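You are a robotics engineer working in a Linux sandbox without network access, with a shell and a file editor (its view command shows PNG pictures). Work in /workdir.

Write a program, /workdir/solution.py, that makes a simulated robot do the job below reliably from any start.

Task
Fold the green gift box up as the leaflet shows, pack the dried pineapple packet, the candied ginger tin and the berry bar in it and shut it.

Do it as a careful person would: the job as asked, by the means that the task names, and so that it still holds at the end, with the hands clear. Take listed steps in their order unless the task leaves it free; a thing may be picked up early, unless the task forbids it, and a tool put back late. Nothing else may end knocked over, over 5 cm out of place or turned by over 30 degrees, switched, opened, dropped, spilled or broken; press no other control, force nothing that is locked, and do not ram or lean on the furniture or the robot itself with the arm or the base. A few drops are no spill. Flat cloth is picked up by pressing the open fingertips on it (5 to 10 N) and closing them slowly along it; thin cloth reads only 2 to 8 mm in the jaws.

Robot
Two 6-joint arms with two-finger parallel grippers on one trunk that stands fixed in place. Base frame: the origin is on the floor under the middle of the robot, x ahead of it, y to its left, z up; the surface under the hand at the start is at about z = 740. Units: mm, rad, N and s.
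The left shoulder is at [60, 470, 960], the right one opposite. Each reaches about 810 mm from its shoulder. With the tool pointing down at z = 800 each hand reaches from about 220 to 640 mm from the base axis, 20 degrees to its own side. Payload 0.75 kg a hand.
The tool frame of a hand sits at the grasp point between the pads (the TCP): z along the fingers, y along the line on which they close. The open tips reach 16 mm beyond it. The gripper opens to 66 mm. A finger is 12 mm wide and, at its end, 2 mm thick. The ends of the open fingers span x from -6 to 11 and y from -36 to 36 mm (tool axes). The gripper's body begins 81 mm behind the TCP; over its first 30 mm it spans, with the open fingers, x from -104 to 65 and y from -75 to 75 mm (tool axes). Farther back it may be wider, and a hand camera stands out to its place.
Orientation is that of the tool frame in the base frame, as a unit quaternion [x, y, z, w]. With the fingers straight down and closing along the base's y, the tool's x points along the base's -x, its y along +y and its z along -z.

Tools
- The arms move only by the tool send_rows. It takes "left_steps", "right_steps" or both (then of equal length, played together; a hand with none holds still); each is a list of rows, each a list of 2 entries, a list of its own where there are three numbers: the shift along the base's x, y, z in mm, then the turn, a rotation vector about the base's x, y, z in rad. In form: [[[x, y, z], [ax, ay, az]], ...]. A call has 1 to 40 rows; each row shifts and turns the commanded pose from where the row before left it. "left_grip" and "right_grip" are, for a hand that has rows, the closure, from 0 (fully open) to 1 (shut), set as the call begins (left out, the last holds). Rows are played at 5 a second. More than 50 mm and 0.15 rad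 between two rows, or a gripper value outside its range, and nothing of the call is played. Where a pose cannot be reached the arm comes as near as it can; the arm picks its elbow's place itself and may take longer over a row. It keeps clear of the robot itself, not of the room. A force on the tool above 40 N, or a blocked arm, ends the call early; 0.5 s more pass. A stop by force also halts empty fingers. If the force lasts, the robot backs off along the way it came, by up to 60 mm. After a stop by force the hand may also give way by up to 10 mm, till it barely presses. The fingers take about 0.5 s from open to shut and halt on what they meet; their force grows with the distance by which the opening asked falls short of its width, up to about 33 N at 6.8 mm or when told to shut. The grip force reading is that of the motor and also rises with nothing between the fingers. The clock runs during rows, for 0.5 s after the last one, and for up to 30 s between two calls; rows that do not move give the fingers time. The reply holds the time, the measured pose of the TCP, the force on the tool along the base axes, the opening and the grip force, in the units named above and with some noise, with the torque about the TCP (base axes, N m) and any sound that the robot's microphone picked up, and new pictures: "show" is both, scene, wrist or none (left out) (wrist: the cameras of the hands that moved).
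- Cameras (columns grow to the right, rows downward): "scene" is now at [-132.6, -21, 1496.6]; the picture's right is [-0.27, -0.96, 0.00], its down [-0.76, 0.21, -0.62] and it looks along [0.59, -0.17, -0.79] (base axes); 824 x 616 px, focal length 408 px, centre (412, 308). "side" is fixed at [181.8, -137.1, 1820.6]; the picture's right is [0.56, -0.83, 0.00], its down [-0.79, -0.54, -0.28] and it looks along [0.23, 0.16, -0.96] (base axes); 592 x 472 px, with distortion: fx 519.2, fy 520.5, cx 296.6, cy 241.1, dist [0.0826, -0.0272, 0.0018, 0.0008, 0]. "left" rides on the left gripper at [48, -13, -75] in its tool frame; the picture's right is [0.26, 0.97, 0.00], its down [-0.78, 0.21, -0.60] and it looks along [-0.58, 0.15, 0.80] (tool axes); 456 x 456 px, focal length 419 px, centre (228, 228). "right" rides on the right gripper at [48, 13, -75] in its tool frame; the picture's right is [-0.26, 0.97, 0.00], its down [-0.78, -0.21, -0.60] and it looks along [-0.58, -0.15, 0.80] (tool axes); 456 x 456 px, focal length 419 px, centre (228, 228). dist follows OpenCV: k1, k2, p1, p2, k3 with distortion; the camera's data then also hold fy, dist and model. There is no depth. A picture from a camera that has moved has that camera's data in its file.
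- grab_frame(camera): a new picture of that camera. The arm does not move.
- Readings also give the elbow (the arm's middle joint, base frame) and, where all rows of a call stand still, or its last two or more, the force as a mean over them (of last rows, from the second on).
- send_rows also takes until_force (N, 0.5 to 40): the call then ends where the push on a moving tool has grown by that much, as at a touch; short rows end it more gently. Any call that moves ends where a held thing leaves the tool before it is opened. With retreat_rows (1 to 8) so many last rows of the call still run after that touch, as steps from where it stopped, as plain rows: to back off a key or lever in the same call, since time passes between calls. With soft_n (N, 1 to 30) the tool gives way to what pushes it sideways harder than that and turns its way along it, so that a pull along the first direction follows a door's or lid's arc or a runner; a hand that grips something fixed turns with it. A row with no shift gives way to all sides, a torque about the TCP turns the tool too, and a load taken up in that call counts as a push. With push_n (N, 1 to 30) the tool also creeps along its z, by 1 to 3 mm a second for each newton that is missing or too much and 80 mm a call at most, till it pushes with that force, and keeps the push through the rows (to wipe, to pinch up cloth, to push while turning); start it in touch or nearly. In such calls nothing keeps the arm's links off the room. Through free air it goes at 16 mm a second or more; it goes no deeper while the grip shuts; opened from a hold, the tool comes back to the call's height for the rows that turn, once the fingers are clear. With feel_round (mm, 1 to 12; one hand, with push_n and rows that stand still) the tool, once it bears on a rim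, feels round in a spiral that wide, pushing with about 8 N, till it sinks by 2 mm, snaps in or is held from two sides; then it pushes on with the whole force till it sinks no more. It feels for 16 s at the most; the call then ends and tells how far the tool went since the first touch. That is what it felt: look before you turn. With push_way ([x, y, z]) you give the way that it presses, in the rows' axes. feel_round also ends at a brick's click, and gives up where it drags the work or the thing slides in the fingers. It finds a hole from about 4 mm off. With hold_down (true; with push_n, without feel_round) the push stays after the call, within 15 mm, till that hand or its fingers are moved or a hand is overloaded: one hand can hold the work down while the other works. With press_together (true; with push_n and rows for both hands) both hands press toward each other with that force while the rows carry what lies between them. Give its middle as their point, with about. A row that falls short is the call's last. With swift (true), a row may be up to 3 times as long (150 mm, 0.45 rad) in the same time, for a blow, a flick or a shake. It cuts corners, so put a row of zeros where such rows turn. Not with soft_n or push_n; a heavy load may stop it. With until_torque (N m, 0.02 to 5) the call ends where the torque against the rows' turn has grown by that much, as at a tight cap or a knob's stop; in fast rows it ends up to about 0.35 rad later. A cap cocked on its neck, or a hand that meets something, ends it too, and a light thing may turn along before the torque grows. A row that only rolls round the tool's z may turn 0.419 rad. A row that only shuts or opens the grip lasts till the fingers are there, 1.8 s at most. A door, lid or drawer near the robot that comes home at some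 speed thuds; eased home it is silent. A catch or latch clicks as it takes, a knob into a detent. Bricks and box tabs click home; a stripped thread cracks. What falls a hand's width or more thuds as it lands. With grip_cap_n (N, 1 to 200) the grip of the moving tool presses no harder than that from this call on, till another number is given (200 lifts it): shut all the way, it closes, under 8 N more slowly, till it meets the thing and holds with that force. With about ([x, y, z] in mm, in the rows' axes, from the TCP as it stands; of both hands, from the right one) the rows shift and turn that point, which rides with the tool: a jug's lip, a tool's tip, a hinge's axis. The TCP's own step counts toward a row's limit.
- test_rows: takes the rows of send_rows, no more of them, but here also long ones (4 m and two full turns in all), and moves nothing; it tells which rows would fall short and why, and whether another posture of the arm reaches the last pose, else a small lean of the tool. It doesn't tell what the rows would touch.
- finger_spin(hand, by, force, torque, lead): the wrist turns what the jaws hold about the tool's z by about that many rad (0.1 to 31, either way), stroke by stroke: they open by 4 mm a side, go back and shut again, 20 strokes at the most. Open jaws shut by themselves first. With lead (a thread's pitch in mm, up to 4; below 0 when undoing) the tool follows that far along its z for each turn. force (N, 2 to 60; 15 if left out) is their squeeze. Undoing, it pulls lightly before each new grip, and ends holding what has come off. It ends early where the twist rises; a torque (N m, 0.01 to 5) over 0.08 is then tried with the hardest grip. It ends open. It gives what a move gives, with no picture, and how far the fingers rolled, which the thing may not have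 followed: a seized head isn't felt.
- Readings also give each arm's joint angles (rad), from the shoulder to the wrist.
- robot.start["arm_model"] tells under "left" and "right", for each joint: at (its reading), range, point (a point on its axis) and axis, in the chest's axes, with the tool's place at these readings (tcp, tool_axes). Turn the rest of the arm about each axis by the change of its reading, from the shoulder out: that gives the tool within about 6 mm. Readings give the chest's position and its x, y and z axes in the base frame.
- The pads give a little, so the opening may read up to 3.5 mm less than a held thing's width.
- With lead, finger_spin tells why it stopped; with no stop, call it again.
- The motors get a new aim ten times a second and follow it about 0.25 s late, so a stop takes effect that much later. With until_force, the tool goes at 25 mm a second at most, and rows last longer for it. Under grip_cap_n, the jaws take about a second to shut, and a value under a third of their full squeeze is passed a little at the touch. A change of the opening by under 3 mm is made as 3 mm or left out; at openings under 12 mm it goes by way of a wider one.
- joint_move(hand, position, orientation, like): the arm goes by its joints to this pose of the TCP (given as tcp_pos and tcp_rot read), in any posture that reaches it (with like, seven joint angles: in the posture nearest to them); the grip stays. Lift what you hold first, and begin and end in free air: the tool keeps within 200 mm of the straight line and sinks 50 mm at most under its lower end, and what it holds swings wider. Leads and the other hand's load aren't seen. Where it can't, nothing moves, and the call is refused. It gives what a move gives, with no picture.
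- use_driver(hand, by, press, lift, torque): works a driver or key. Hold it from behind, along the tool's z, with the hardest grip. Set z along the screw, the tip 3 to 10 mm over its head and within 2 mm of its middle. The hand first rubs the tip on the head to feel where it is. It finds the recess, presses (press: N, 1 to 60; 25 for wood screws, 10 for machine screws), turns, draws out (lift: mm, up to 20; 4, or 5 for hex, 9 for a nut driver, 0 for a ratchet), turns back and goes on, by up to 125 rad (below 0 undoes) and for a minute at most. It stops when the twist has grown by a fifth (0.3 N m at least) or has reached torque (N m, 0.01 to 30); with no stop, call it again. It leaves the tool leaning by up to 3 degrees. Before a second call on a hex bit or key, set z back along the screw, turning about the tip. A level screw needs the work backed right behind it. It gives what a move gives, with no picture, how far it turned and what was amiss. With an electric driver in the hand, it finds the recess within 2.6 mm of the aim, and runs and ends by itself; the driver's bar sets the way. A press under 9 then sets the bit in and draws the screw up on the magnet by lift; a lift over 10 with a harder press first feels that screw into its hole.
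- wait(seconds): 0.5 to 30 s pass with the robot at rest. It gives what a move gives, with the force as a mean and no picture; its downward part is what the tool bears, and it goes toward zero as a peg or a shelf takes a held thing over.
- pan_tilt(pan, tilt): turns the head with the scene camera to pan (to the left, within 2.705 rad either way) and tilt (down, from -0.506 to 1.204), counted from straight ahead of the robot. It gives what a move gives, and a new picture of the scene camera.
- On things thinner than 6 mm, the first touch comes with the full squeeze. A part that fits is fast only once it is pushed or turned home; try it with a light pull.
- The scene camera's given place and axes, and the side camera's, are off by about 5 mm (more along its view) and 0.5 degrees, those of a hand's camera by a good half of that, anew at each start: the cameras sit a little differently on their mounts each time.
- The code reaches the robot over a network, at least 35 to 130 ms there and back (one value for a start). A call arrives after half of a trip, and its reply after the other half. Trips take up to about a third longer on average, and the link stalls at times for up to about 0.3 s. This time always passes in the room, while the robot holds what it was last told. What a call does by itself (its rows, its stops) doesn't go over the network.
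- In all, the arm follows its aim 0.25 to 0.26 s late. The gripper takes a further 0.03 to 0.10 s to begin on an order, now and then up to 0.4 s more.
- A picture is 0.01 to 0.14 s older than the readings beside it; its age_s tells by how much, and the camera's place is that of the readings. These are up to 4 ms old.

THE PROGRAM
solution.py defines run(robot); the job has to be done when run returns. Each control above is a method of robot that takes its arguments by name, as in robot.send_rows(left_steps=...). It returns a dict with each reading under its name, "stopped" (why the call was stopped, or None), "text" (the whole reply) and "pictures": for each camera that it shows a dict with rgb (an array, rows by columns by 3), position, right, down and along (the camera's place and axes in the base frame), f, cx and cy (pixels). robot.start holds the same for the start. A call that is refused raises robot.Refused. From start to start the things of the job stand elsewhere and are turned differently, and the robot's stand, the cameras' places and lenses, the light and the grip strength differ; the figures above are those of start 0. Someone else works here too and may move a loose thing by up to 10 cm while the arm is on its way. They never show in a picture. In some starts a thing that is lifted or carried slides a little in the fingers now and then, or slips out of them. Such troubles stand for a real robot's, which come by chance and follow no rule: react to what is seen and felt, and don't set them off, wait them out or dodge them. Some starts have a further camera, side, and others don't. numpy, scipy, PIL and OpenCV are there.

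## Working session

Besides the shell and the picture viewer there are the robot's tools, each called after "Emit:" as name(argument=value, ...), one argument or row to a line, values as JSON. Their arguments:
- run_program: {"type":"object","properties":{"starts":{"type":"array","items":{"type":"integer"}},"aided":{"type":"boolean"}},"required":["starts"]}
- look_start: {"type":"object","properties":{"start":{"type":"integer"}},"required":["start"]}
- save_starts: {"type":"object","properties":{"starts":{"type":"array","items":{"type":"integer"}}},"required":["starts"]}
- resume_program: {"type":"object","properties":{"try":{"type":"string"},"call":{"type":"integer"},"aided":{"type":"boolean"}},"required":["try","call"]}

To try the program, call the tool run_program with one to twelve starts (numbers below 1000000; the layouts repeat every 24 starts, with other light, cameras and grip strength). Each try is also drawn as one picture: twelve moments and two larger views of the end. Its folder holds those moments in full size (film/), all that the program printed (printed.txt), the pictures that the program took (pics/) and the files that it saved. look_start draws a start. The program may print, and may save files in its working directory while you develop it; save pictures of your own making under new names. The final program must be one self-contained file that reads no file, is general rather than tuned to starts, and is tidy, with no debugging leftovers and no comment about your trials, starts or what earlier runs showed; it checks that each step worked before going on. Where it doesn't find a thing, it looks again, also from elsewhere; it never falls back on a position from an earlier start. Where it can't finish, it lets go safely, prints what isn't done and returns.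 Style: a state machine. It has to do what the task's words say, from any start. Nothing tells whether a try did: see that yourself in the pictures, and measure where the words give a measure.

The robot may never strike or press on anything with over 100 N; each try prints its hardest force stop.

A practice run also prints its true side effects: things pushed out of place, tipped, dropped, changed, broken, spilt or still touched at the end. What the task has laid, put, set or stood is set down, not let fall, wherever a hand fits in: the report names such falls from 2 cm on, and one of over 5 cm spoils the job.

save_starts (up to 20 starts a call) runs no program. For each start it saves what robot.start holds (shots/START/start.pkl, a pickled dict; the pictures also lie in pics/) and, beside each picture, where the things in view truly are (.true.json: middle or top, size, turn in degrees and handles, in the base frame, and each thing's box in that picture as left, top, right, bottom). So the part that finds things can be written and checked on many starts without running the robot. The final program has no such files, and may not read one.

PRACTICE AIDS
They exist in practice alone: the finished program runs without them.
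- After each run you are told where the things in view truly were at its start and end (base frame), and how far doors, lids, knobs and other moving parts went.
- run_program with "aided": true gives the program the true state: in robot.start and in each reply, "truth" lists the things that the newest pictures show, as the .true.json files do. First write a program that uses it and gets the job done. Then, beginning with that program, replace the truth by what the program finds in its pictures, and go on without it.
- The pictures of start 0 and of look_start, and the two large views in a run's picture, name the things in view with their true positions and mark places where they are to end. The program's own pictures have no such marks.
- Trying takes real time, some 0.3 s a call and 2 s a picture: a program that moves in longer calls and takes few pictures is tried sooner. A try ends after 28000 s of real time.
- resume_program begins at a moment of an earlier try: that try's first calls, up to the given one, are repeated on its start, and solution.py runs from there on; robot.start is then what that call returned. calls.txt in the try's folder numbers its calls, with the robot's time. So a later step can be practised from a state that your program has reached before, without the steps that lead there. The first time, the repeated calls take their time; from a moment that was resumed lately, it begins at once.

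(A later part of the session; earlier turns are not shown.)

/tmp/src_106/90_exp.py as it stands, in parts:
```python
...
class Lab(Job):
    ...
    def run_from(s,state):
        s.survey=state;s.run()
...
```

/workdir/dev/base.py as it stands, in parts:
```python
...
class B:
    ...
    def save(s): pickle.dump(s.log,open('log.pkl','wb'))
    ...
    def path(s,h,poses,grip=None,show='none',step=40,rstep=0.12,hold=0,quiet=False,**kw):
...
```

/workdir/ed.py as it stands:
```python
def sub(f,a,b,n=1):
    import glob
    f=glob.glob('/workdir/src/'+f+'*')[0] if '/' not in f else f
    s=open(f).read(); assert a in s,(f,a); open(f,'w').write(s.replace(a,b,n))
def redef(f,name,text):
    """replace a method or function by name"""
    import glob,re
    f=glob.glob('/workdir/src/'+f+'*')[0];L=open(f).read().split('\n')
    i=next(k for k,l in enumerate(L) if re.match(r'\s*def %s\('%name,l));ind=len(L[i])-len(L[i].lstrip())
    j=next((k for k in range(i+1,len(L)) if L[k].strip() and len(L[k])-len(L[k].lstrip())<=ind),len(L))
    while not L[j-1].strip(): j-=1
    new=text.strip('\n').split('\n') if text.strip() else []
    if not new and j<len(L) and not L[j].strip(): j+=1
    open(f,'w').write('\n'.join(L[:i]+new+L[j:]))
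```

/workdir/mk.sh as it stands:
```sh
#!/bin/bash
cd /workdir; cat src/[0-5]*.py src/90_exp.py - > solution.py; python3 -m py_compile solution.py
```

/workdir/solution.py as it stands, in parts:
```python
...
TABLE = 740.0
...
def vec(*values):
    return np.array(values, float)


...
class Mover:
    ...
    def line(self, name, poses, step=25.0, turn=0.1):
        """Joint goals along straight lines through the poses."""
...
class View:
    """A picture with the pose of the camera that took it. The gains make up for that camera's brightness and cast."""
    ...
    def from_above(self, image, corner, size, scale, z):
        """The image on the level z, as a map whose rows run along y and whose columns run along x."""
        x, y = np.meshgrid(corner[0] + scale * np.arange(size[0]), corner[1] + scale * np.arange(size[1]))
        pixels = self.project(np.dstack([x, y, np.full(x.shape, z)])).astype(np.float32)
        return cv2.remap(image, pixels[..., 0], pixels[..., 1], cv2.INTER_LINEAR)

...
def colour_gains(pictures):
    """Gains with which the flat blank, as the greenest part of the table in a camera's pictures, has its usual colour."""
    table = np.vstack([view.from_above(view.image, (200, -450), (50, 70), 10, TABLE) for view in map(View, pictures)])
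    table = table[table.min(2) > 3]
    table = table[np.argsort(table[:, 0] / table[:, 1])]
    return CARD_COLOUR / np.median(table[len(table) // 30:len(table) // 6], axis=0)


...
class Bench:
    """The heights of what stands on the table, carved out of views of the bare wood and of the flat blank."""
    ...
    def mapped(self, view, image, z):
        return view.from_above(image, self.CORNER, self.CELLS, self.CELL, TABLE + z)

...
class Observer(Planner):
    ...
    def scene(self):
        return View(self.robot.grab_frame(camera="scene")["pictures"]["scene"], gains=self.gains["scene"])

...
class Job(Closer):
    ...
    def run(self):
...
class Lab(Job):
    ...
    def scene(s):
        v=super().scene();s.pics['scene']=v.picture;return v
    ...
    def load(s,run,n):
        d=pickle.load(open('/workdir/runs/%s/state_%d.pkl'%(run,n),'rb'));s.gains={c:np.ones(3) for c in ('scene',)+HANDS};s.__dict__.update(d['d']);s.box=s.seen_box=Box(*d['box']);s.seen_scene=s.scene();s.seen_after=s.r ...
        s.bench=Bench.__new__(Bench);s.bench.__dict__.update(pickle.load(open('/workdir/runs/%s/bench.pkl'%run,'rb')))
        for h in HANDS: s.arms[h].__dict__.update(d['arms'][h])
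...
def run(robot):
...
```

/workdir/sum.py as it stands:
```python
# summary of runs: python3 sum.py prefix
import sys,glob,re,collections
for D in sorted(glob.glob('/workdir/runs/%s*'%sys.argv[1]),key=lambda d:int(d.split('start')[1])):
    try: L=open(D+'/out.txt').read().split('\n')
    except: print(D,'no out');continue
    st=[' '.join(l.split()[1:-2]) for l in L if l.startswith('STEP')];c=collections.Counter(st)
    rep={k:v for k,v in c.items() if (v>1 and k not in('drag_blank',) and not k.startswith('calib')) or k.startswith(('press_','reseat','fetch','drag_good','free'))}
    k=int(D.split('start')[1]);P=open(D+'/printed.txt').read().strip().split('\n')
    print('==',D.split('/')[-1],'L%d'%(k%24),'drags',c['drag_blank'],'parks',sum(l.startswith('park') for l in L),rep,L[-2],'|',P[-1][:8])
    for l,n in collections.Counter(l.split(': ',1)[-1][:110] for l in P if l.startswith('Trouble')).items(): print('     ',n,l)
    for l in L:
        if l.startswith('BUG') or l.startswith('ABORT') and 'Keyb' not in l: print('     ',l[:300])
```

View /workdir/runs/110_start6023/film.png

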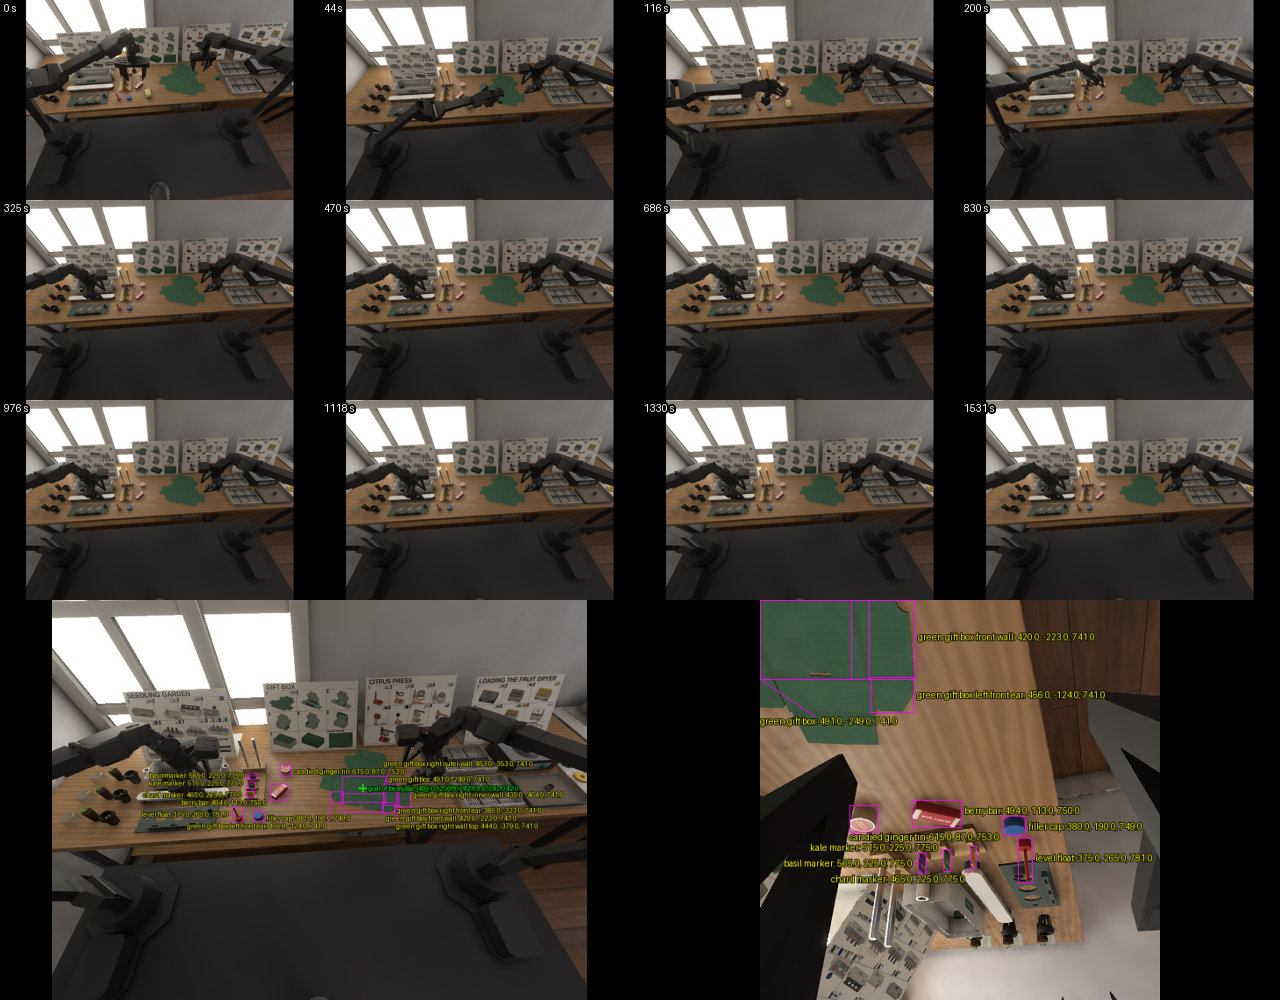

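```bash
cd /workdir && grep -n "near_edge" src/*.py | cut -c1-170; grep -n "class Bench" -A125 src/32_things.py; python3 - <<'E'
import pickle,glob,collections,sys
sys.path.insert(0,'/workdir')
from solution import *
D=collections.defaultdict(list)
for f in glob.glob('/workdir/runs/*/bench.pkl'):
    d=f.split('/')[-2]
    if int(d.split('_')[0])<90: continue
    try: b=pickle.load(open(f,'rb'))
    except Exception as e: continue
    D[int(d.split('start')[1])%24].append((d,round(float(b['near_edge']))))
for L in sorted(D): print(L,[v for _,v in D[L]])
print(D[23])
E
```

```text
src/32_things.py:107:        self.near_edge = self.cells[0, 1 + np.argmax(profile[2:40] - profile[:38]), 0]
src/32_things.py:108:        self.solid = np.array([self.cells[..., 0] > self.near_edge + 2 * self.CELL] * len(self.LEVELS))
src/37_fit.py:86:        self.edges, self.near_edges = (np.zeros((TURNS, *green.shape), kind) for kind in (np.float32, np.float16))
src/37_fit.py:95:            self.near_edges[k] = cv2.GaussianBlur(cv2.dilate(ridge / (ridge + EDGE_HALF ** 2), np.ones((3, 3))), (0, 0), 1.2)
src/37_fit.py:96:        self.near_edges -= 0.5 * np.roll(self.near_edges, TURNS // 2, 0)
src/37_fit.py:122:                + lengths @ (self.near_edges[turns, v, u] - EDGE_BASE))
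src/44_goods.py:133:        room = np.minimum(self.bench.room(rims), rims[..., 0] - self.bench.near_edge + 4)
src/46_align.py:28:            return np.r_[max(390 + shift[0], self.bench.near_edge + 92), -85 + shift[1], FACING]
src/46_align.py:103:                    distance = np.linalg.norm(offset - wish, axis=1) + 1000 * (tracks[..., 0].min(0) < self.bench.near_edge + 15)
97:class Bench:
98-    """The heights of what stands on the table, carved out of views of the bare wood and of the flat blank."""
99-
100-    CELL, CORNER, CELLS = 6.0, vec(170, -660), (100, 205)
101-    LEVELS = np.arange(4, 90, 8.0)
102-
103-    def __init__(self, scene, blank, goods):
104-        self.blank, self.goods = blank, dict(goods)  # the places in which they were first found
105-        self.cells = np.dstack(np.meshgrid(*(self.CORNER[k] + self.CELL * np.arange(self.CELLS[k]) for k in (0, 1))))
106-        profile = np.log(np.median(self.mapped(scene, scene.image[..., 0], 0)[40:180], axis=0) + 10)
107-        self.near_edge = self.cells[0, 1 + np.argmax(profile[2:40] - profile[:38]), 0]
108-        self.solid = np.array([self.cells[..., 0] > self.near_edge + 2 * self.CELL] * len(self.LEVELS))
109-        self.red = self.shades = 0  # how much of the float's red, and of the markers' colours, was seen in each place
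110-        self.add(scene)
111-        self.update()
112-
113-    def mapped(self, view, image, z):
114-        return view.from_above(image, self.CORNER, self.CELLS, self.CELL, TABLE + z)
115-
116-    def add(self, view):
117-        """Take in what another view shows; it counts from the next update on."""
118-        bare = view.bare_mask(self.blank)
119-        for level, z in zip(self.solid, self.LEVELS):
120-            level &= self.mapped(view, bare, z) < 128
121-        steep = np.linalg.norm(self.cells - view.at[:2], axis=2) < 1.3 * (view.at[2] - TABLE)
122-        self.red += steep * self.mapped(view, np.float32(view.greenness < -0.36), 12)
123-        red, green, blue = np.moveaxis(view.image / (view.image.sum(2, keepdims=True) + 30), 2, 0)
124-        shades = np.dstack([np.minimum(red, blue) - green - 0.01, green - red, np.minimum(green - 2.2 * blue, green - 0.7 * red)])
125-        self.shades += (view.from_above(shades.clip(0, 0.06), self.CORNER, 3 * np.array(self.CELLS), 2, TABLE + 46)
126-                        * np.kron(steep, np.ones((3, 3), bool))[..., None])
127-
128-    def update(self):
129-        """Work out the heights. The red float's stem is too thin to be carved, so all of the float counts as tall."""
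130-        x, y = np.moveaxis(self.cells, 2, 0)
131-        from_goods = np.min([x + 999] + [outside(SHAPE[name], to_local(self.cells, place))
132-                                         for name, place in self.goods.items()], axis=0)
133-        solid = self.solid & (from_goods > 14)
134-        solid[3:] &= np.cumprod(solid[3:], axis=0) > 0
135-        height = cv2.morphologyEx((solid * (self.LEVELS[:, None, None] + 6)).max(0), cv2.MORPH_OPEN, np.ones((3, 3)))
136-        red = cv2.dilate(np.uint8(self.red > 1.5), np.ones((3, 3))) > 0
137-        height[(height > 0) & (from_goods > 36) & red] = self.LEVELS[-1] + 6
138-        holder = self.find_holder()
139-        for low, high in HOLDER_BLOCKS if holder is not None else []:
140-            local = to_local(self.cells, holder)
141-            inside = ((local > low[:2] - 3) & (local < high[:2] + 3)).all(2)
142-            height[inside] = np.maximum(height[inside], high[2])
143-        self.free = self.CELL * (cv2.distanceTransform(np.uint8(height == 0), cv2.DIST_L2, 5) - 0.5)
144-        lowest = cv2.erode(height, np.ones((3, 3)))
145-        sparse = np.indices(x.shape).sum(0) % 2 == 0
146-        self.points = np.vstack([
147-            np.column_stack([x[shown], y[shown], TABLE + np.minimum(z, height[shown])])
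148-            for z in np.arange(10, 210, 12) for shown in [(height > z - 12) & (height > 0) & (lowest <= z) & sparse]])
149-
150-    def find_holder(self):
151-        """Place of the holder's purple marker, with x pointing away from its green and yellow ones; or None."""
152-        purple, green, yellow = np.moveaxis(cv2.GaussianBlur(self.shades, (0, 0), 3), 2, 0)
153-        v, u = np.unravel_index(np.argsort(purple, axis=None)[-1500:], purple.shape)
154-        spots, yaws = np.column_stack([u, v])[:, None], np.arange(0, 360, 2) * DEG
155-        back = -np.column_stack([np.cos(yaws), np.sin(yaws)])
156-        row = sample(purple, spots) ** 2 * sample(green, spots + 25 * back).clip(0, 0.12) * sample(yellow, spots + 50 * back)
157-        spot, yaw = np.unravel_index(np.argmax(row), row.shape)
158-        return np.r_[self.CORNER + 2 * spots[spot, 0], yaws[yaw]] if row.max() ** 0.25 > 0.006 else None
159-
160-    def room(self, points):
161-        """How far points of the table's top lie from the nearest thing on it."""
162-        return sample(self.free, (np.asarray(points)[..., :2] - self.CORNER) / self.CELL)
0 [224, 224]
1 [218, 212]
2 [224, 224]
3 [254]
4 [224, 218]
5 [218, 218, 212, 218]
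6 [218, 212]
7 [218, 218]
8 [218, 224, 218]
9 [248, 260]
10 [212, 212]
11 [248, 248, 254]
12 [206, 230, 212, 218]
13 [224, 212, 212]
14 [218, 224]
15 [248, 254, 254]
16 [254, 248, 260, 248]
17 [254, 242, 254, 254]
18 [296, 296, 302]
19 [212, 224, 218]
20 [248, 254, 266, 260]
21 [218, 218, 218]
22 [314, 296, 314, 296, 308, 308, 308]
23 [308, 308, 308, 242, 248, 302, 308, 302]
[('094_start119', 308), ('110_start3071', 308), ('099_start119', 308), ('090_start47', 242), ('110_start6023', 248), ('110_start5111', 302), ('102_start3071', 308), ('105_start5111', 302)]
```

```bash
cd /workdir && ls runs/110_start6023/pics | head -90 | grep png | tr '\n' ' '; python3 - <<'E'
from PIL import Image
import glob
d='/workdir/runs/110_start6023/pics/'
fs=sorted(glob.glob(d+'*_left.png'))
sel=[f for f in fs if 52<=int(f.split('/')[-1][:3])<=75][:3]
W=Image.new('RGB',(1400,456+616))
for i,f in enumerate(sel): W.paste(Image.open(f),(i*460,0))
W.paste(Image.open(d+'006_scene.png'),(0,456))
W.save('/workdir/v/s.png');print(sel)
E
```

```text
000_left.png 000_right.png 000_scene.png 000_side.png 006_scene.png 007_left.png 009_left.png 010_left.png 012_left.png 014_scene.png 015_left.png 016_left.png 018_left.png 019_scene.png 020_left.png 023_scene.png 024_right.png 025_right.png 027_right.png 028_right.png 030_scene.png 031_right.png 032_right.png 034_right.png 036_scene.png 037_right.png 040_scene.png 041_left.png 042_left.png 044_left.png 046_left.png 048_left.png 049_left.png 052_scene.png 053_left.png 058_left.png 066_left.png 072_left.png 075_scene.png 076_left.png 077_left.png 079_left.png 080_left.png 082_left.png 083_left.png ['/workdir/runs/110_start6023/pics/053_left.png', '/workdir/runs/110_start6023/pics/058_left.png', '/workdir/runs/110_start6023/pics/066_left.png']
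```

View /workdir/v/s.png

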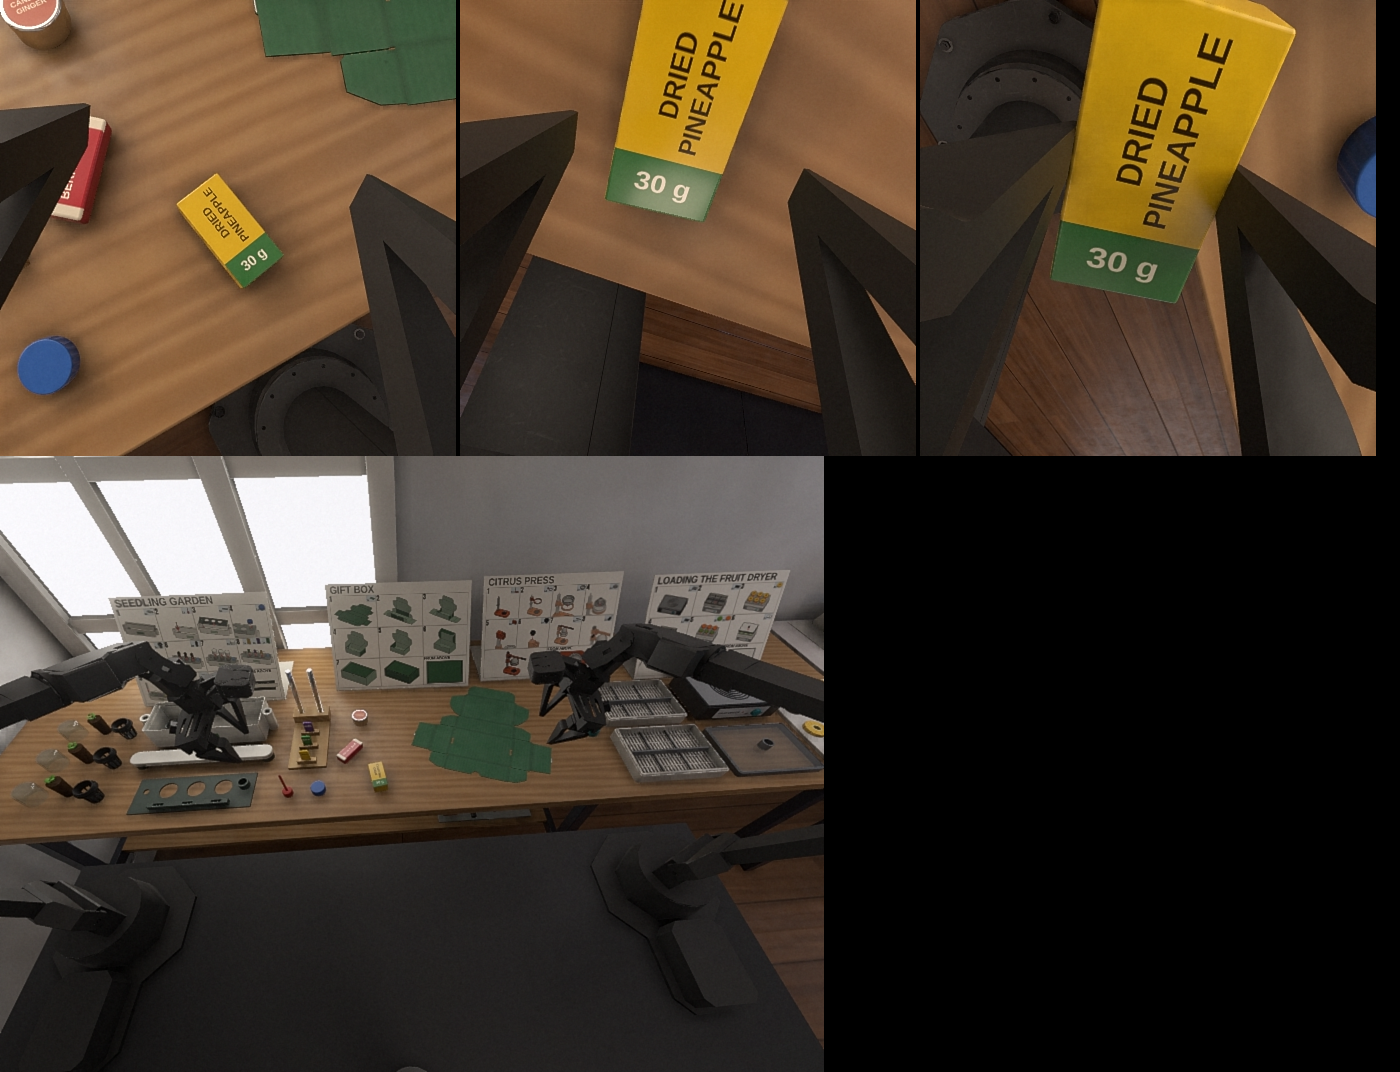

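```bash
cd /workdir && grep -n "^class View" -A75 src/30_flat.py src/32_things.py src/10_geom.py | cut -d- -f3- | cut -c1-170 | head -120; sed -n 1,110p src/42_look.py
```

```text
src/30_flat.py:30:class View:
    """A picture with the pose of the camera that took it. The gains make up for that camera's brightness and cast."""

    def __init__(self, picture, pose=None, gains=(1, 1, 1)):
        self.picture = picture
        self.at, self.axes = pose or picture_pose(picture)
        self.f, self.centre = picture["f"], vec(picture["cx"], picture["cy"]) - 0.5
        self.image = cv2.GaussianBlur(np.minimum(picture["rgb"] * np.float32(gains), np.float32(255 * min(1, *gains))), (0, 0), 0.8)
        red, green = self.image[..., 0], self.image[..., 1]
        self.greenness = (green - red) / (green + red + 20)

    def project(self, points):
        local = (np.asarray(points, float) - self.at) @ self.axes
        return local[..., :2] / np.maximum(local[..., 2:], 1) * self.f + self.centre

    def rays(self, pixels):
        return np.column_stack([(pixels - self.centre) / self.f, np.ones(len(pixels))])

    def on_level(self, pixels, z, pose=None):
        """Where the pixels' rays meet the level z, and their depths there."""
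        at, axes = pose or (self.at, self.axes)
        rays = self.rays(pixels) @ axes.T
        depth = (z - at[2]) / np.minimum(rays[:, 2], -1e-3)
        return at[:2] + rays[:, :2] * depth[:, None], depth

    def from_above(self, image, corner, size, scale, z):
        """The image on the level z, as a map whose rows run along y and whose columns run along x."""
        x, y = np.meshgrid(corner[0] + scale * np.arange(size[0]), corner[1] + scale * np.arange(size[1]))
        pixels = self.project(np.dstack([x, y, np.full(x.shape, z)])).astype(np.float32)
        return cv2.remap(image, pixels[..., 0], pixels[..., 1], cv2.INTER_LINEAR)

    def card_mask(self):
        mask = (self.greenness > 0.08) & (self.image[..., 1] > 1.12 * self.image[..., 2])
        return cv2.morphologyEx(mask.astype(np.uint8), cv2.MORPH_OPEN, np.ones((3, 3)))

    def wood_mask(self):
        mask = (self.greenness < -0.04) & (self.image[..., 0] > 1.3 * self.image[..., 2]) & (self.image[..., 0] > 55)
        return cv2.morphologyEx(mask.astype(np.uint8), cv2.MORPH_OPEN, np.ones((3, 3)))

    def bare_mask(self, blank):
        """Pixels that show the bare table or the flat blank on it."""
        warmth, wood = np.log((self.image[..., 0] + 20) / (self.image[..., 2] + 20)), self.wood_mask() > 0
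        bare = np.zeros(wood.shape, np.uint8)
        if wood.mean() > 0.1:
            bare = wood & (abs(warmth - np.percentile(warmth[wood], 75)) < 0.25)
            bare &= abs(self.greenness - np.percentile(self.greenness[wood], 35)) < 0.09
            bare = cv2.erode(np.uint8(bare) * 255, np.ones((3, 3)))
        rim = np.column_stack([to_table((RIM + 10 * RIM_NORMALS)[::8], blank), np.full(len(RIM[::8]), TABLE)])
        return cv2.fillConvexPoly(bare, cv2.convexHull(np.int32(self.project(rim))), 255)

    def card_border(self):
        """Sub-pixel points where green card meets the wooden table."""
        contours = [c[:, 0] for c in cv2.findContours(self.card_mask(), cv2.RETR_EXTERNAL, cv2.CHAIN_APPROX_NONE)[0]
                    if len(c) > 60]
        if not contours:
            return np.zeros((0, 2))
        u, v = np.vstack(contours).T
        height, width = self.greenness.shape
        keep = cv2.dilate(self.wood_mask(), np.ones((9, 9)))[v, u] > 0
        keep &= (u > 3) & (v > 3) & (u < width - 4) & (v < height - 4)
        u, v = u[keep], v[keep]
        normals = -np.column_stack([cv2.Sobel(self.greenness, -1, 1, 0, ksize=5)[v, u],
                                    cv2.Sobel(self.greenness, -1, 0, 1, ksize=5)[v, u]])
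        normals /= np.linalg.norm(normals, axis=1, keepdims=True) + 1e-9
        pixels, shifts = np.column_stack([u, v]), np.arange(-4, 4.01, 0.25)
        profile = sample(self.image[..., 1] - self.image[..., 0], pixels[:, None] + normals[:, None] * shifts[:, None])
        profile, good = profile - (profile[:, :1] + profile[:, -1:]) / 2, (profile[:, 0] > 5) & (profile[:, -1] < -5)
        k, i = np.argmax(profile < 0, axis=1).clip(1), np.arange(len(pixels))
        shift = shifts[k - 1] + 0.25 * profile[i, k - 1] / (profile[i, k - 1] - profile[i, k] + 1e-9)
        return (pixels + normals * shift.clip(-4, 4)[:, None])[good]


def colour_gains(pictures):
    """Gains with which the flat blank, as the greenest part of the table in a camera's pictures, has its usual colour."""
    table = np.vstack([view.from_above(view.image, (200, -450), (50, 70), 10, TABLE) for view in map(View, pictures)])
    table = table[table.min(2) > 3]


# ---------------------------------------------------------------- looking

GOOD_SCORE = 0.53


class Observer(Planner):
    """Calibrates the arms and keeps track of the box and the goods."""

    def __init__(self, robot):
        super().__init__(robot)
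        self.gains = {}  # of each camera's colours
        self.locked = set()  # the side walls whose tabs are home
        self.seen_box = self.seen_scene = self.seen_after = None  # at the last look: box, scene, the reply before it

    def scene(self):
        return View(self.robot.grab_frame(camera="scene")["pictures"]["scene"], gains=self.gains["scene"])

    def hand_view(self, name, picture=None):
        picture = picture or self.robot.grab_frame(camera=name)["pictures"][name]
        return View(picture, self.arms[name].camera(picture), self.gains[name])

    def turn_head(self, x, y):
        self.note(self.robot.pan_tilt(pan=float(np.arctan2(y, x + 150)), tilt=float(np.arctan2(750, np.hypot(x + 140, y)))))
        return self.reply["pictures"]["scene"]

    def view_from(self, name, target, eyes):
        """Take a hand's camera to the first of the eye points that it can reach, and look at the target."""
        arm, points = self.arms[name], self.obstacles(name)
        at, axes = arm.camera_in_tool()
        for eye in eyes:
            turns = [tool_frame(target - eye, (1, 0.01, 0)) @ rz(roll * DEG) @ axes.T for roll in range(0, 360, 15)]
            goals = [q for q in (arm.solve(eye - R @ at, R, 0.1) for R in turns) if q is not None]
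            for q in sorted(goals, key=lambda q: np.linalg.norm((q - self.parked(name)) / JOINT_STEP)):
                if self.room(name, q, OPEN, points) > 30:
                    self.travel(name, q, OPEN, rest=2, show="wrist")
                    return self.hand_view(name, self.reply["pictures"][name])
        raise Failed(f"the {name} camera finds no place from which to see {np.round(target)}")

    def view_from_above(self, name, spot, turn=0.0):
        """A steep view of a spot on the table; turn shifts the eye round it."""
        target = np.r_[spot[:2], TABLE + 20]
        home = rz(turn) @ unit((SHOULDER[name] - target) * (1, 1, 0))
        return self.view_from(name, target, [target + UP * height + rz(aside) @ home * back for back in (40, 110, 190, 280)
                                             for height in (290, 370) for aside in (0, 0.7, -0.7)])

    def map_bench(self, views):
        """Add views to the map of what stands on the table."""
        for view in views:
            self.bench.add(view)
        self.bench.update()

    def telling_poses(self, name, seed):
        """Joint angles from which pictures of the flat blank tell most about an arm's errors."""
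        arm, points, rng = self.arms[name], self.obstacles(name), np.random.default_rng(seed)
        at, axes = arm.camera_in_tool()
        options = []
        for _ in range(12000):
            R = rot(np.r_[rng.normal(0, 0.35, 2) - (0.25 * arm.side, 0), 0]) @ rz(rng.uniform(-1.6, 1.6)) @ DOWN
            target = self.box.point(rng.uniform(-90, 90), rng.uniform(-30, 100))
            p = target - (R @ axes)[:, 2] * rng.uniform(210, 560) - R @ at
            q = arm.solve(p, R, 0.12) if (R @ axes)[2, 2] < -0.55 and 230 < p[0] < 540 and p[2] > TABLE + 110 else None
            if q is not None and abs(q[3]) < 1.4 and abs(q[5]) < 2.4 and self.room(name, q, OPEN, points) > 55:
                options.append((q, information(arm, q, target)))
            if len(options) == 250:
                break
        known, chosen = np.eye(len(arm.error)), []
        while options and len(chosen) < 8:
            q, gain = options.pop(int(np.argmax([np.linalg.slogdet(known + gain)[1] for _, gain in options])))
            known, chosen = known + gain, chosen + [q]
        return chosen

    def calibrate_arm(self, name):
        """Calibrate an arm on the flat blank. Gives the views that were taken meanwhile."""
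        arm = self.arms[name]
        for seed in range(3):
            poses, pictures, scenes = self.telling_poses(name, seed), [], []
            while poses:
                q = poses.pop(int(np.argmin([abs((q - arm.goal) / JOINT_STEP).max() for q in poses])))
                self.travel(name, q, OPEN, margin=45, rest=2, show="wrist")
                pictures.append(self.reply["pictures"][name])
                scenes += [self.scene()] if len(poses) in (1, 4) else []
            self.park(name)
            before = self.box.place
            self.see_blank()
            self.gains[name] = colour_gains(pictures)
            unmoved = np.linalg.norm(self.box.point(0, 200) - Box(before).point(0, 200)) < 2
            if unmoved and calibrate(arm, [self.hand_view(name, picture) for picture in pictures], before):
                return itertools.chain(scenes, (self.hand_view(name, picture) for picture in pictures))
        raise Failed(f"the {name} arm's pictures do not agree")

    def see_blank(self):
        """Find the flat blank with the scene camera. Gives the view."""
        for aside in (0, 120, -120):
            picture = self.turn_head(430, -50 + aside)
            gains = colour_gains([picture])
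            view = View(picture, gains=gains)
            place = find_blank(view)
            if place is not None:
                self.box = self.seen_box = Box(place)
                self.gains["scene"], self.seen_scene = gains, view
                return view
        raise Failed("the flat box is nowhere to be seen")

    def hand_sight(self, name, view):
        p, R = self.arms[name].pose()
        finger = FINGER_SURFACE[:56] + (0, self.arms[name].gap / 2, 0)
        return Sight(view, [p + finger * (1, side, 1) @ R.T for side in (1, -1)])
```

```bash
cd /workdir && cat off.py | head -40; ls runs | wc -l; ls shots | wc -l; ls runs/*/pics/006_scene.png | wc -l; nproc
```

```text
# offline Lab from a saved state
import sys,os,pickle,time
_a=sys.argv;sys.argv=['x'];exec(open('/workdir/dry.py').read().split('find_good=lambda')[0]);sys.argv=_a
def offline(run,n):
    s=Dry(Fake());_OUT[0]=None;s.load(run,n);return s
def benchmap(s,extra=None):
    b=s.bench;im=np.full((400,760,3),255,np.uint8)
    P=lambda p:np.int32(np.column_stack([(560-p[:,1])*.62,(780-p[:,0])*.62]))
    for (u,v),z in zip(P(b.points),b.points[:,2]): cv2.circle(im,(u,v),2,[int(max(0,220-(z-740)*1.5))]*3,-1)
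    for n in PANELS: cv2.polylines(im,[P(s.box.outline(n))],True,(0,150,0))
    for n,c in ((PACKET,(220,180,0)),(TIN,(255,100,0)),(BAR,(200,0,100))):
        if n in s.goods: cv2.fillPoly(im,[P(to_table(SHAPE[n],s.goods[n]))],c)
    if extra is not None:
        for u,v in P(extra): cv2.circle(im,(u,v),1,(0,0,255),-1)
    cv2.line(im,P(vec(b.near_edge,500)[None])[0],P(vec(b.near_edge,-500)[None])[0],(0,0,0));return im
import json
def load_pic(path):
    d=json.load(open(path[:-4]+'.json'));d['rgb']=cv2.imread(path)[...,::-1].copy();return d
def survey_views(run):
    n=min(int(f.split('_')[-1][:-4]) for f in glob.glob('/workdir/runs/%s/state_*'%run));s=offline(run,n);V=[]
    for f in sorted(glob.glob('/workdir/runs/%s/pics/*.png'%run)):
        k,c=os.path.basename(f)[:-4].split('_')
        if 0<int(k)<=n+12 and c!='side':
            p=load_pic(f);V.append(View(p,None if c=='scene' else s.arms[c].camera(p),s.gains[c]))
    return s,V
222
124
119
2
```

```bash
cd /workdir && cat > edge_data.py <<'E'
import sys,glob,os,json,pickle
sys.path.insert(0,'/workdir')
from solution import *
def load_pic(path):
    d=json.load(open(path[:-4]+'.json'));d['rgb']=cv2.imread(path)[...,::-1].copy();return d
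out=[]
files=[(f,int(f.split('/')[-3].split('start')[1])) for f in glob.glob('runs/*/pics/006_scene.png')]+[(f,int(f.split('/')[1])) for f in glob.glob('shots/*/pics/*scene.png')]
for f,k in files:
    p=load_pic(f)
    v=View(p,gains=colour_gains([p]))
    m=v.from_above(v.image,vec(130,-660),(160,205*3),2.0,TABLE)
    out.append((k%24,f,m[::3].astype(np.uint8),v.at))
pickle.dump(out,open('/tmp/edge.pkl','wb'));print(len(out))
E
python3 edge_data.py; python3 - <<'E'
import pickle,numpy as np,cv2
D=pickle.load(open('/tmp/edge.pkl','rb'))
W=np.full((900,1500,3),255,np.uint8)
groups=[(18,22,23),(3,9,11,15,16,17,20),None]
for gi,g in enumerate(groups):
    S=[d for d in D if (d[0] in g if g else d[0] not in groups[0]+groups[1])]
    for L,f,m,at in S:
        p=np.log(np.median(m[40:180,:,0],axis=0)+10.)
        pts=np.int32(np.column_stack([np.arange(160)*6+20,gi*300+290-(p-2.8)*100]))
        cv2.polylines(W,[pts],False,tuple(int(c) for c in np.random.randint(0,200,3)),1)
    for j,(L,f,m,at) in enumerate(S[:3]):
        W[gi*300:gi*300+205,1000+j*165:1160+j*165]=m[...,::-1]
for x in range(150,450,50): cv2.line(W,((x-130)*3+20,0),((x-130)*3+20,900),(200,200,200));cv2.putText(W,str(x),((x-130)*3+22,12),0,0.5,(0,0,0))
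cv2.imwrite('/workdir/v/s.png',W)
E
```

```text
243
```

View /workdir/v/s.png

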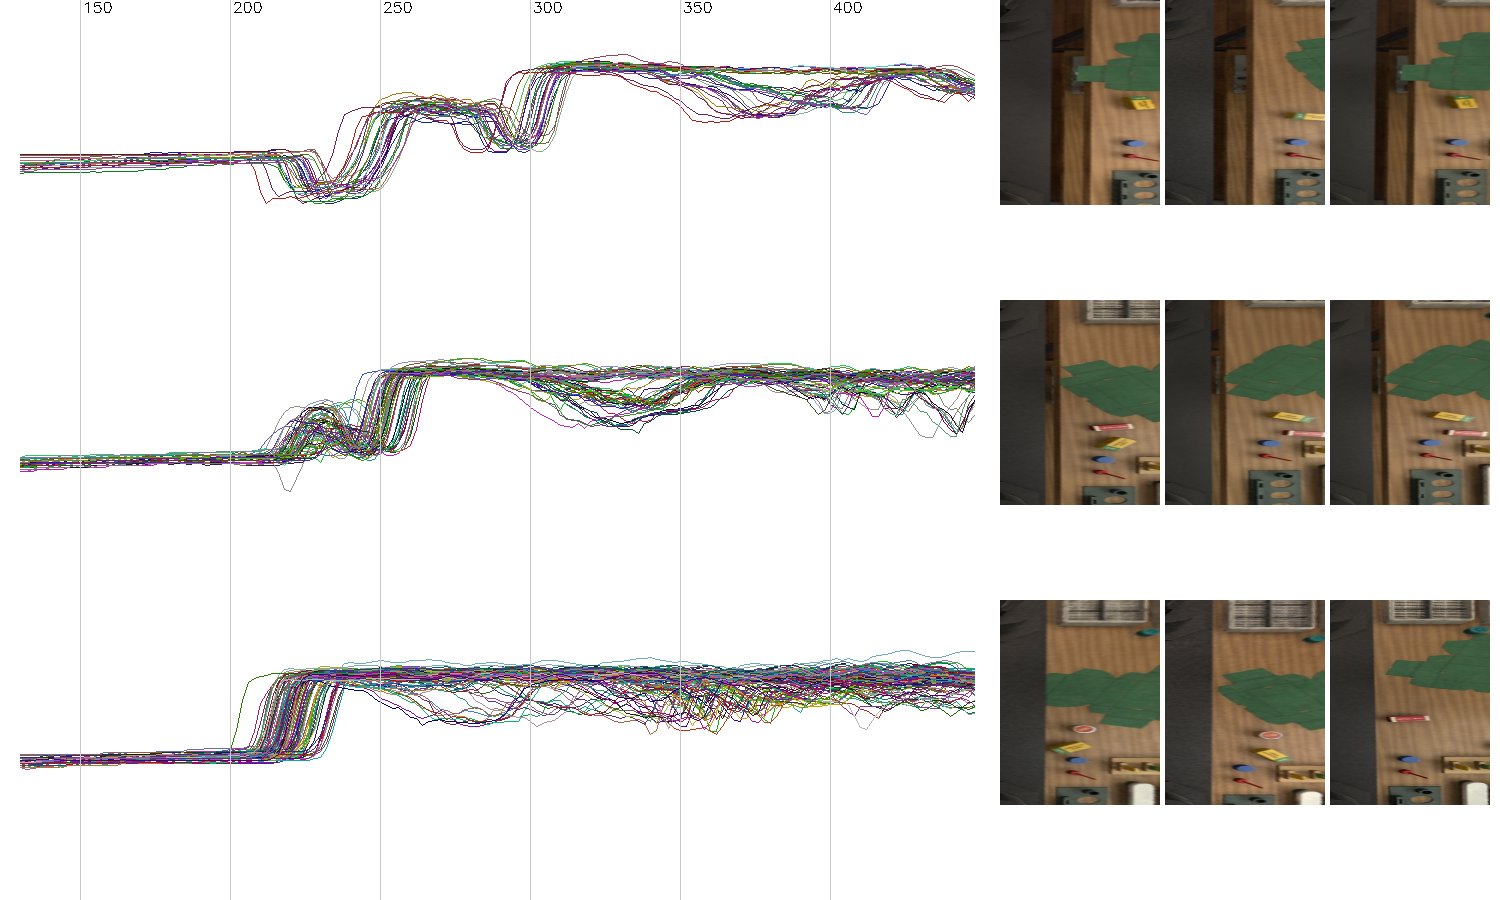

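```bash
cd /workdir && python3 - <<'E'
import pickle,numpy as np,cv2
D=pickle.load(open('/tmp/edge.pkl','rb'))
groups={**{L:305 for L in (18,22,23)},**{L:253 for L in (3,9,11,15,16,17,20)}}
X=130+2*np.arange(160)
for rows in ((40,180),(20,200),(60,160)):
  for pc in (50,60,70,80,90):
    dips=[];on=[]
    for L,f,m,at in D:
        p=np.log(np.percentile(m[rows[0]:rows[1],:,0],pc,axis=0)+10.)[2::3];x=X[2::3]
        level=np.percentile(p[(x>=170)&(x<=410)],85)
        e=groups.get(L,219)
        dips.append(level-p[(x>e-28)&(x<e+12)].min());on.append(level-p[(x>e+20)&(x<410)].min())
    print(rows,pc,'dip before edge min %.2f  1%% %.2f | darkest on top max %.2f  99%% %.2f'%(min(dips),np.percentile(dips,1),max(on),np.percentile(on,99)))
E
```

```text
(40, 180) 50 dip before edge min 0.65  1% 0.65 | darkest on top max 0.58  99% 0.54
(40, 180) 60 dip before edge min 0.68  1% 0.69 | darkest on top max 0.48  99% 0.41
(40, 180) 70 dip before edge min 0.69  1% 0.71 | darkest on top max 0.18  99% 0.15
(40, 180) 80 dip before edge min 0.63  1% 0.70 | darkest on top max 0.18  99% 0.15
(40, 180) 90 dip before edge min 0.55  1% 0.66 | darkest on top max 0.17  99% 0.16
(20, 200) 50 dip before edge min 0.59  1% 0.64 | darkest on top max 0.49  99% 0.45
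(20, 200) 60 dip before edge min 0.58  1% 0.65 | darkest on top max 0.24  99% 0.22
(20, 200) 70 dip before edge min 0.55  1% 0.66 | darkest on top max 0.20  99% 0.14
(20, 200) 80 dip before edge min 0.52  1% 0.62 | darkest on top max 0.14  99% 0.13
(20, 200) 90 dip before edge min 0.47  1% 0.59 | darkest on top max 0.17  99% 0.15
(60, 160) 50 dip before edge min 0.35  1% 0.42 | darkest on top max 0.71  99% 0.70
(60, 160) 60 dip before edge min 0.66  1% 0.67 | darkest on top max 0.68  99% 0.66
(60, 160) 70 dip before edge min 0.71  1% 0.72 | darkest on top max 0.55  99% 0.52
(60, 160) 80 dip before edge min 0.72  1% 0.73 | darkest on top max 0.41  99% 0.36
(60, 160) 90 dip before edge min 0.67  1% 0.72 | darkest on top max 0.23  99% 0.23
```

```bash
cd /workdir && python3 - <<'E'
from ed import *
sub('32_','''        profile = np.log(np.median(self.mapped(scene, scene.image[..., 0], 0)[40:180], axis=0) + 10)
        self.near_edge = self.cells[0, 1 + np.argmax(profile[2:40] - profile[:38]), 0]
''','''        self.near_edge = self.find_edge(scene)
''')
sub('32_','''    def add(self, view):
        """Take in what another view''','''    def find_edge(self, scene):
        """Where the table's top begins: behind the last dark strip, since a bright shelf may show beneath the top."""
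        brightness = np.log(np.percentile(self.mapped(scene, scene.image[..., 0], 0)[40:180, :40], 80, axis=0) + 10)
        dark = np.flatnonzero(brightness < np.percentile(brightness, 85) - 0.4)
        return self.CORNER[0] + self.CELL * (dark.max(initial=0) + 0.5)

    def add(self, view):
        """Take in what another view''')
E
./mk.sh <<'E'
def exp(s): s.max_fails=8;s.run()
E
cat > /tmp/t.py <<'E'
import sys,glob,json,collections
sys.path.insert(0,'/workdir')
from solution import *
def load_pic(path):
    d=json.load(open(path[:-4]+'.json'));d['rgb']=cv2.imread(path)[...,::-1].copy();return d
files=[(f,int(f.split('/')[-3].split('start')[1])) for f in glob.glob('runs/*/pics/006_scene.png')]+[(f,int(f.split('/')[1])) for f in glob.glob('shots/*/pics/*scene.png')]
D=collections.defaultdict(list)
for f,k in files:
    p=load_pic(f);v=View(p,gains=colour_gains([p]))
    D[k%24].append(int(Bench.__new__(Bench).find_edge(v)))
for L in sorted(D): print(L,sorted(D[L]))
E
python3 /tmp/t.py; python3 sum.py 110; for d in runs/110_start{5111,3071,5110,107}; do echo $d; grep joint_move $d/calls.txt | awk '{printf "%s ", $1}'; echo; grep "TEXT.*stopped" $d/out.txt | cut -c1-80; grep "'park', 'travel'\] l" $d/detail.txt | tail -2 | cut -c1-100; done
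```

```text
0 [209, 215, 221, 221, 221, 221, 221, 221, 227, 227, 227, 227, 239]
1 [203, 215, 215, 215, 215, 215, 221, 221, 221, 227, 233]
2 [209, 209, 215, 221, 221, 221, 221, 221, 227, 227, 233]
3 [245, 245, 251, 251, 251, 251, 251, 257]
4 [209, 215, 215, 221, 221, 221, 221, 221, 221, 227, 233]
5 [215, 215, 215, 215, 221, 221, 221, 227, 227]
6 [209, 209, 215, 215, 215, 215, 221, 227, 227, 233]
7 [215, 215, 215, 215, 215, 215, 221, 221, 221, 221, 227, 227]
8 [215, 215, 215, 221, 221, 221, 221, 227, 227]
9 [245, 245, 251, 251, 257, 257, 257, 257, 257, 257, 257]
10 [215, 215, 215, 215, 221, 221, 221, 221]
11 [239, 245, 251, 251, 251, 251, 251, 251, 251, 251, 257]
12 [215, 221, 221, 221, 227, 227, 233, 233]
13 [215, 215, 215, 221, 221, 221, 221, 227, 227]
14 [209, 215, 215, 215, 227, 227, 227, 233, 233]
15 [245, 245, 245, 251, 251, 251, 251, 251, 257]
16 [245, 251, 251, 251, 251, 251, 257, 257, 257, 263, 263]
17 [239, 245, 251, 251, 251, 251, 251, 251, 251, 251]
18 [293, 299, 299, 299, 299, 299, 299, 299, 305, 305]
19 [203, 209, 215, 215, 221, 221, 221, 227, 233]
20 [245, 245, 251, 251, 251, 257, 257, 257, 263, 263]
21 [215, 215, 221, 221, 227, 227]
22 [287, 287, 299, 299, 299, 299, 305, 305, 305, 305, 305, 305, 305, 311, 311, 311]
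23 [293, 299, 299, 305, 305, 305, 305, 305, 305, 305, 305, 305]
== 110_start107 L11 drags 2 parks 2 {} END calls 687 real 948 cpu 146 MB 280 | Done: th
== 110_start3071 L23 drags 2 parks 1 {'scoop_wing': 2, 'pack ginger tin': 3, 'free_hands': 1, 'fetch ginger tin': 1} END calls 726 real 1027 cpu 166 MB 272 | Done: th
      1 the ginger tin is not where it was
== 110_start5110 L22 drags 6 parks 3 {'free_hands': 1, 'fetch berry bar': 1} END calls 745 real 1035 cpu 162 MB 278 | Done: th
      1 the pineapple packet is not where it was
== 110_start5111 L23 drags 2 parks 1 {'scoop_wing': 2} END calls 685 real 985 cpu 151 MB 270 | Done: th
== 110_start6020 L20 drags 1 parks 0 {'pack berry bar': 2, 'fetch berry bar': 1, 'drag_good berry bar': 1} END calls 651 real 886 cpu 143 MB 239 | Done: th
== 110_start6023 L23 drags 0 parks 1 {'free_hands': 19} END calls 287 real 728 cpu 196 MB 269 | Not done
      1 the pineapple packet is nowhere to be seen
runs/110_start5111
1 2 417 418 
   TEXT 416 stopped in row 2 (left hand): the held thing left the tool; the comm
641 ['look', 'park', 'travel'] l [-235.1  -61.4  257.5] is [-233.4  -58.5  257.9] gap 22.1 F [2. 2. 
675 ['look', 'park', 'travel'] l [-235.   -55.7  257.5] is [-233.4  -52.4  257.4] gap 37.8 F [2. 3. 
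runs/110_start3071
1 2 358 359 421 422 
   TEXT 357 stopped in row 3 (right hand): the held thing left the tool; the com
   TEXT 420 stopped in row 3 (left hand): the held thing left the tool; the comm
682 ['look', 'park', 'travel'] l [-239.3  -64.9  258. ] is [-239.5  -64.9  258.9] gap 21.8 F [2. 3. 
716 ['look', 'park', 'travel'] l [-238.5  -65.   258. ] is [-239.4  -64.9  256.9] gap 37.6 F [1. 2. 
runs/110_start5110
1 2 406 407 466 467 
   TEXT 405 stopped in row 3 (right hand): the held thing left the tool; the com
   TEXT 465 stopped in row 3 (left hand): the held thing left the tool; the comm
700 ['look', 'park', 'travel'] l [-238.2  -46.4  258.6] is [-235.6  -45.9  257.3] gap 22.0 F [2. 3. 
735 ['look', 'park', 'travel'] l [-235.8  -44.6  258.6] is [-232.5  -46.8  257.8] gap 37.6 F [2. 2. 
runs/110_start107
1 2 368 369 423 424 
   TEXT 367 stopped in row 3 (right hand): the held thing left the tool; the com
   TEXT 422 stopped in row 3 (left hand): the held thing left the tool; the comm
644 ['look', 'park', 'travel'] l [-242.8  -43.7  257.7] is [-242.7  -41.   258.4] gap 21.8 F [2. 2. 
677 ['look', 'park', 'travel'] l [-242.6  -41.   257.7] is [-243.3  -39.2  258.6] gap 39.1 F [ 2.  2
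```

```bash
cd /workdir && ls runs/105_start5111/state_* | tr '\n' ' '; grep "STEP fold_side" runs/105_start5111/out.txt
```

```text
runs/105_start5111/state_115.pkl runs/105_start5111/state_132.pkl runs/105_start5111/state_151.pkl runs/105_start5111/state_175.pkl runs/105_start5111/state_197.pkl runs/105_start5111/state_212.pkl runs/105_start5111/state_228.pkl runs/105_start5111/state_250.pkl runs/105_start5111/state_272.pkl runs/105_start5111/state_296.pkl runs/105_start5111/state_318.pkl runs/105_start5111/state_336.pkl runs/105_start5111/state_36.pkl runs/105_start5111/state_371.pkl runs/105_start5111/state_389.pkl runs/105_start5111/state_431.pkl runs/105_start5111/state_451.pkl runs/105_start5111/state_477.pkl runs/105_start5111/state_507.pkl runs/105_start5111/state_52.pkl runs/105_start5111/state_535.pkl runs/105_start5111/state_540.pkl runs/105_start5111/state_559.pkl runs/105_start5111/state_579.pkl runs/105_start5111/state_607.pkl runs/105_start5111/state_61.pkl runs/105_start5111/state_636.pkl runs/105_start5111/state_666.pkl runs/105_start5111/state_702.pkl runs/105_start5111/state_706.pkl runs/105_start5111/state_73.pkl runs/105_start5111/state_85.pkl STEP fold_side right call 336
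STEP fold_side left call 389
```

```bash
cd /workdir && ./mk.sh <<'E'
def exp(s):
    s.load('105_start5111',336)
    for a in s.arms.values(): a.anchored=True
    s.max_fails=8;s.until=lambda s:len(s.locked)==2;s.run_from(s.sides)
E
```

```text
(no output)
```

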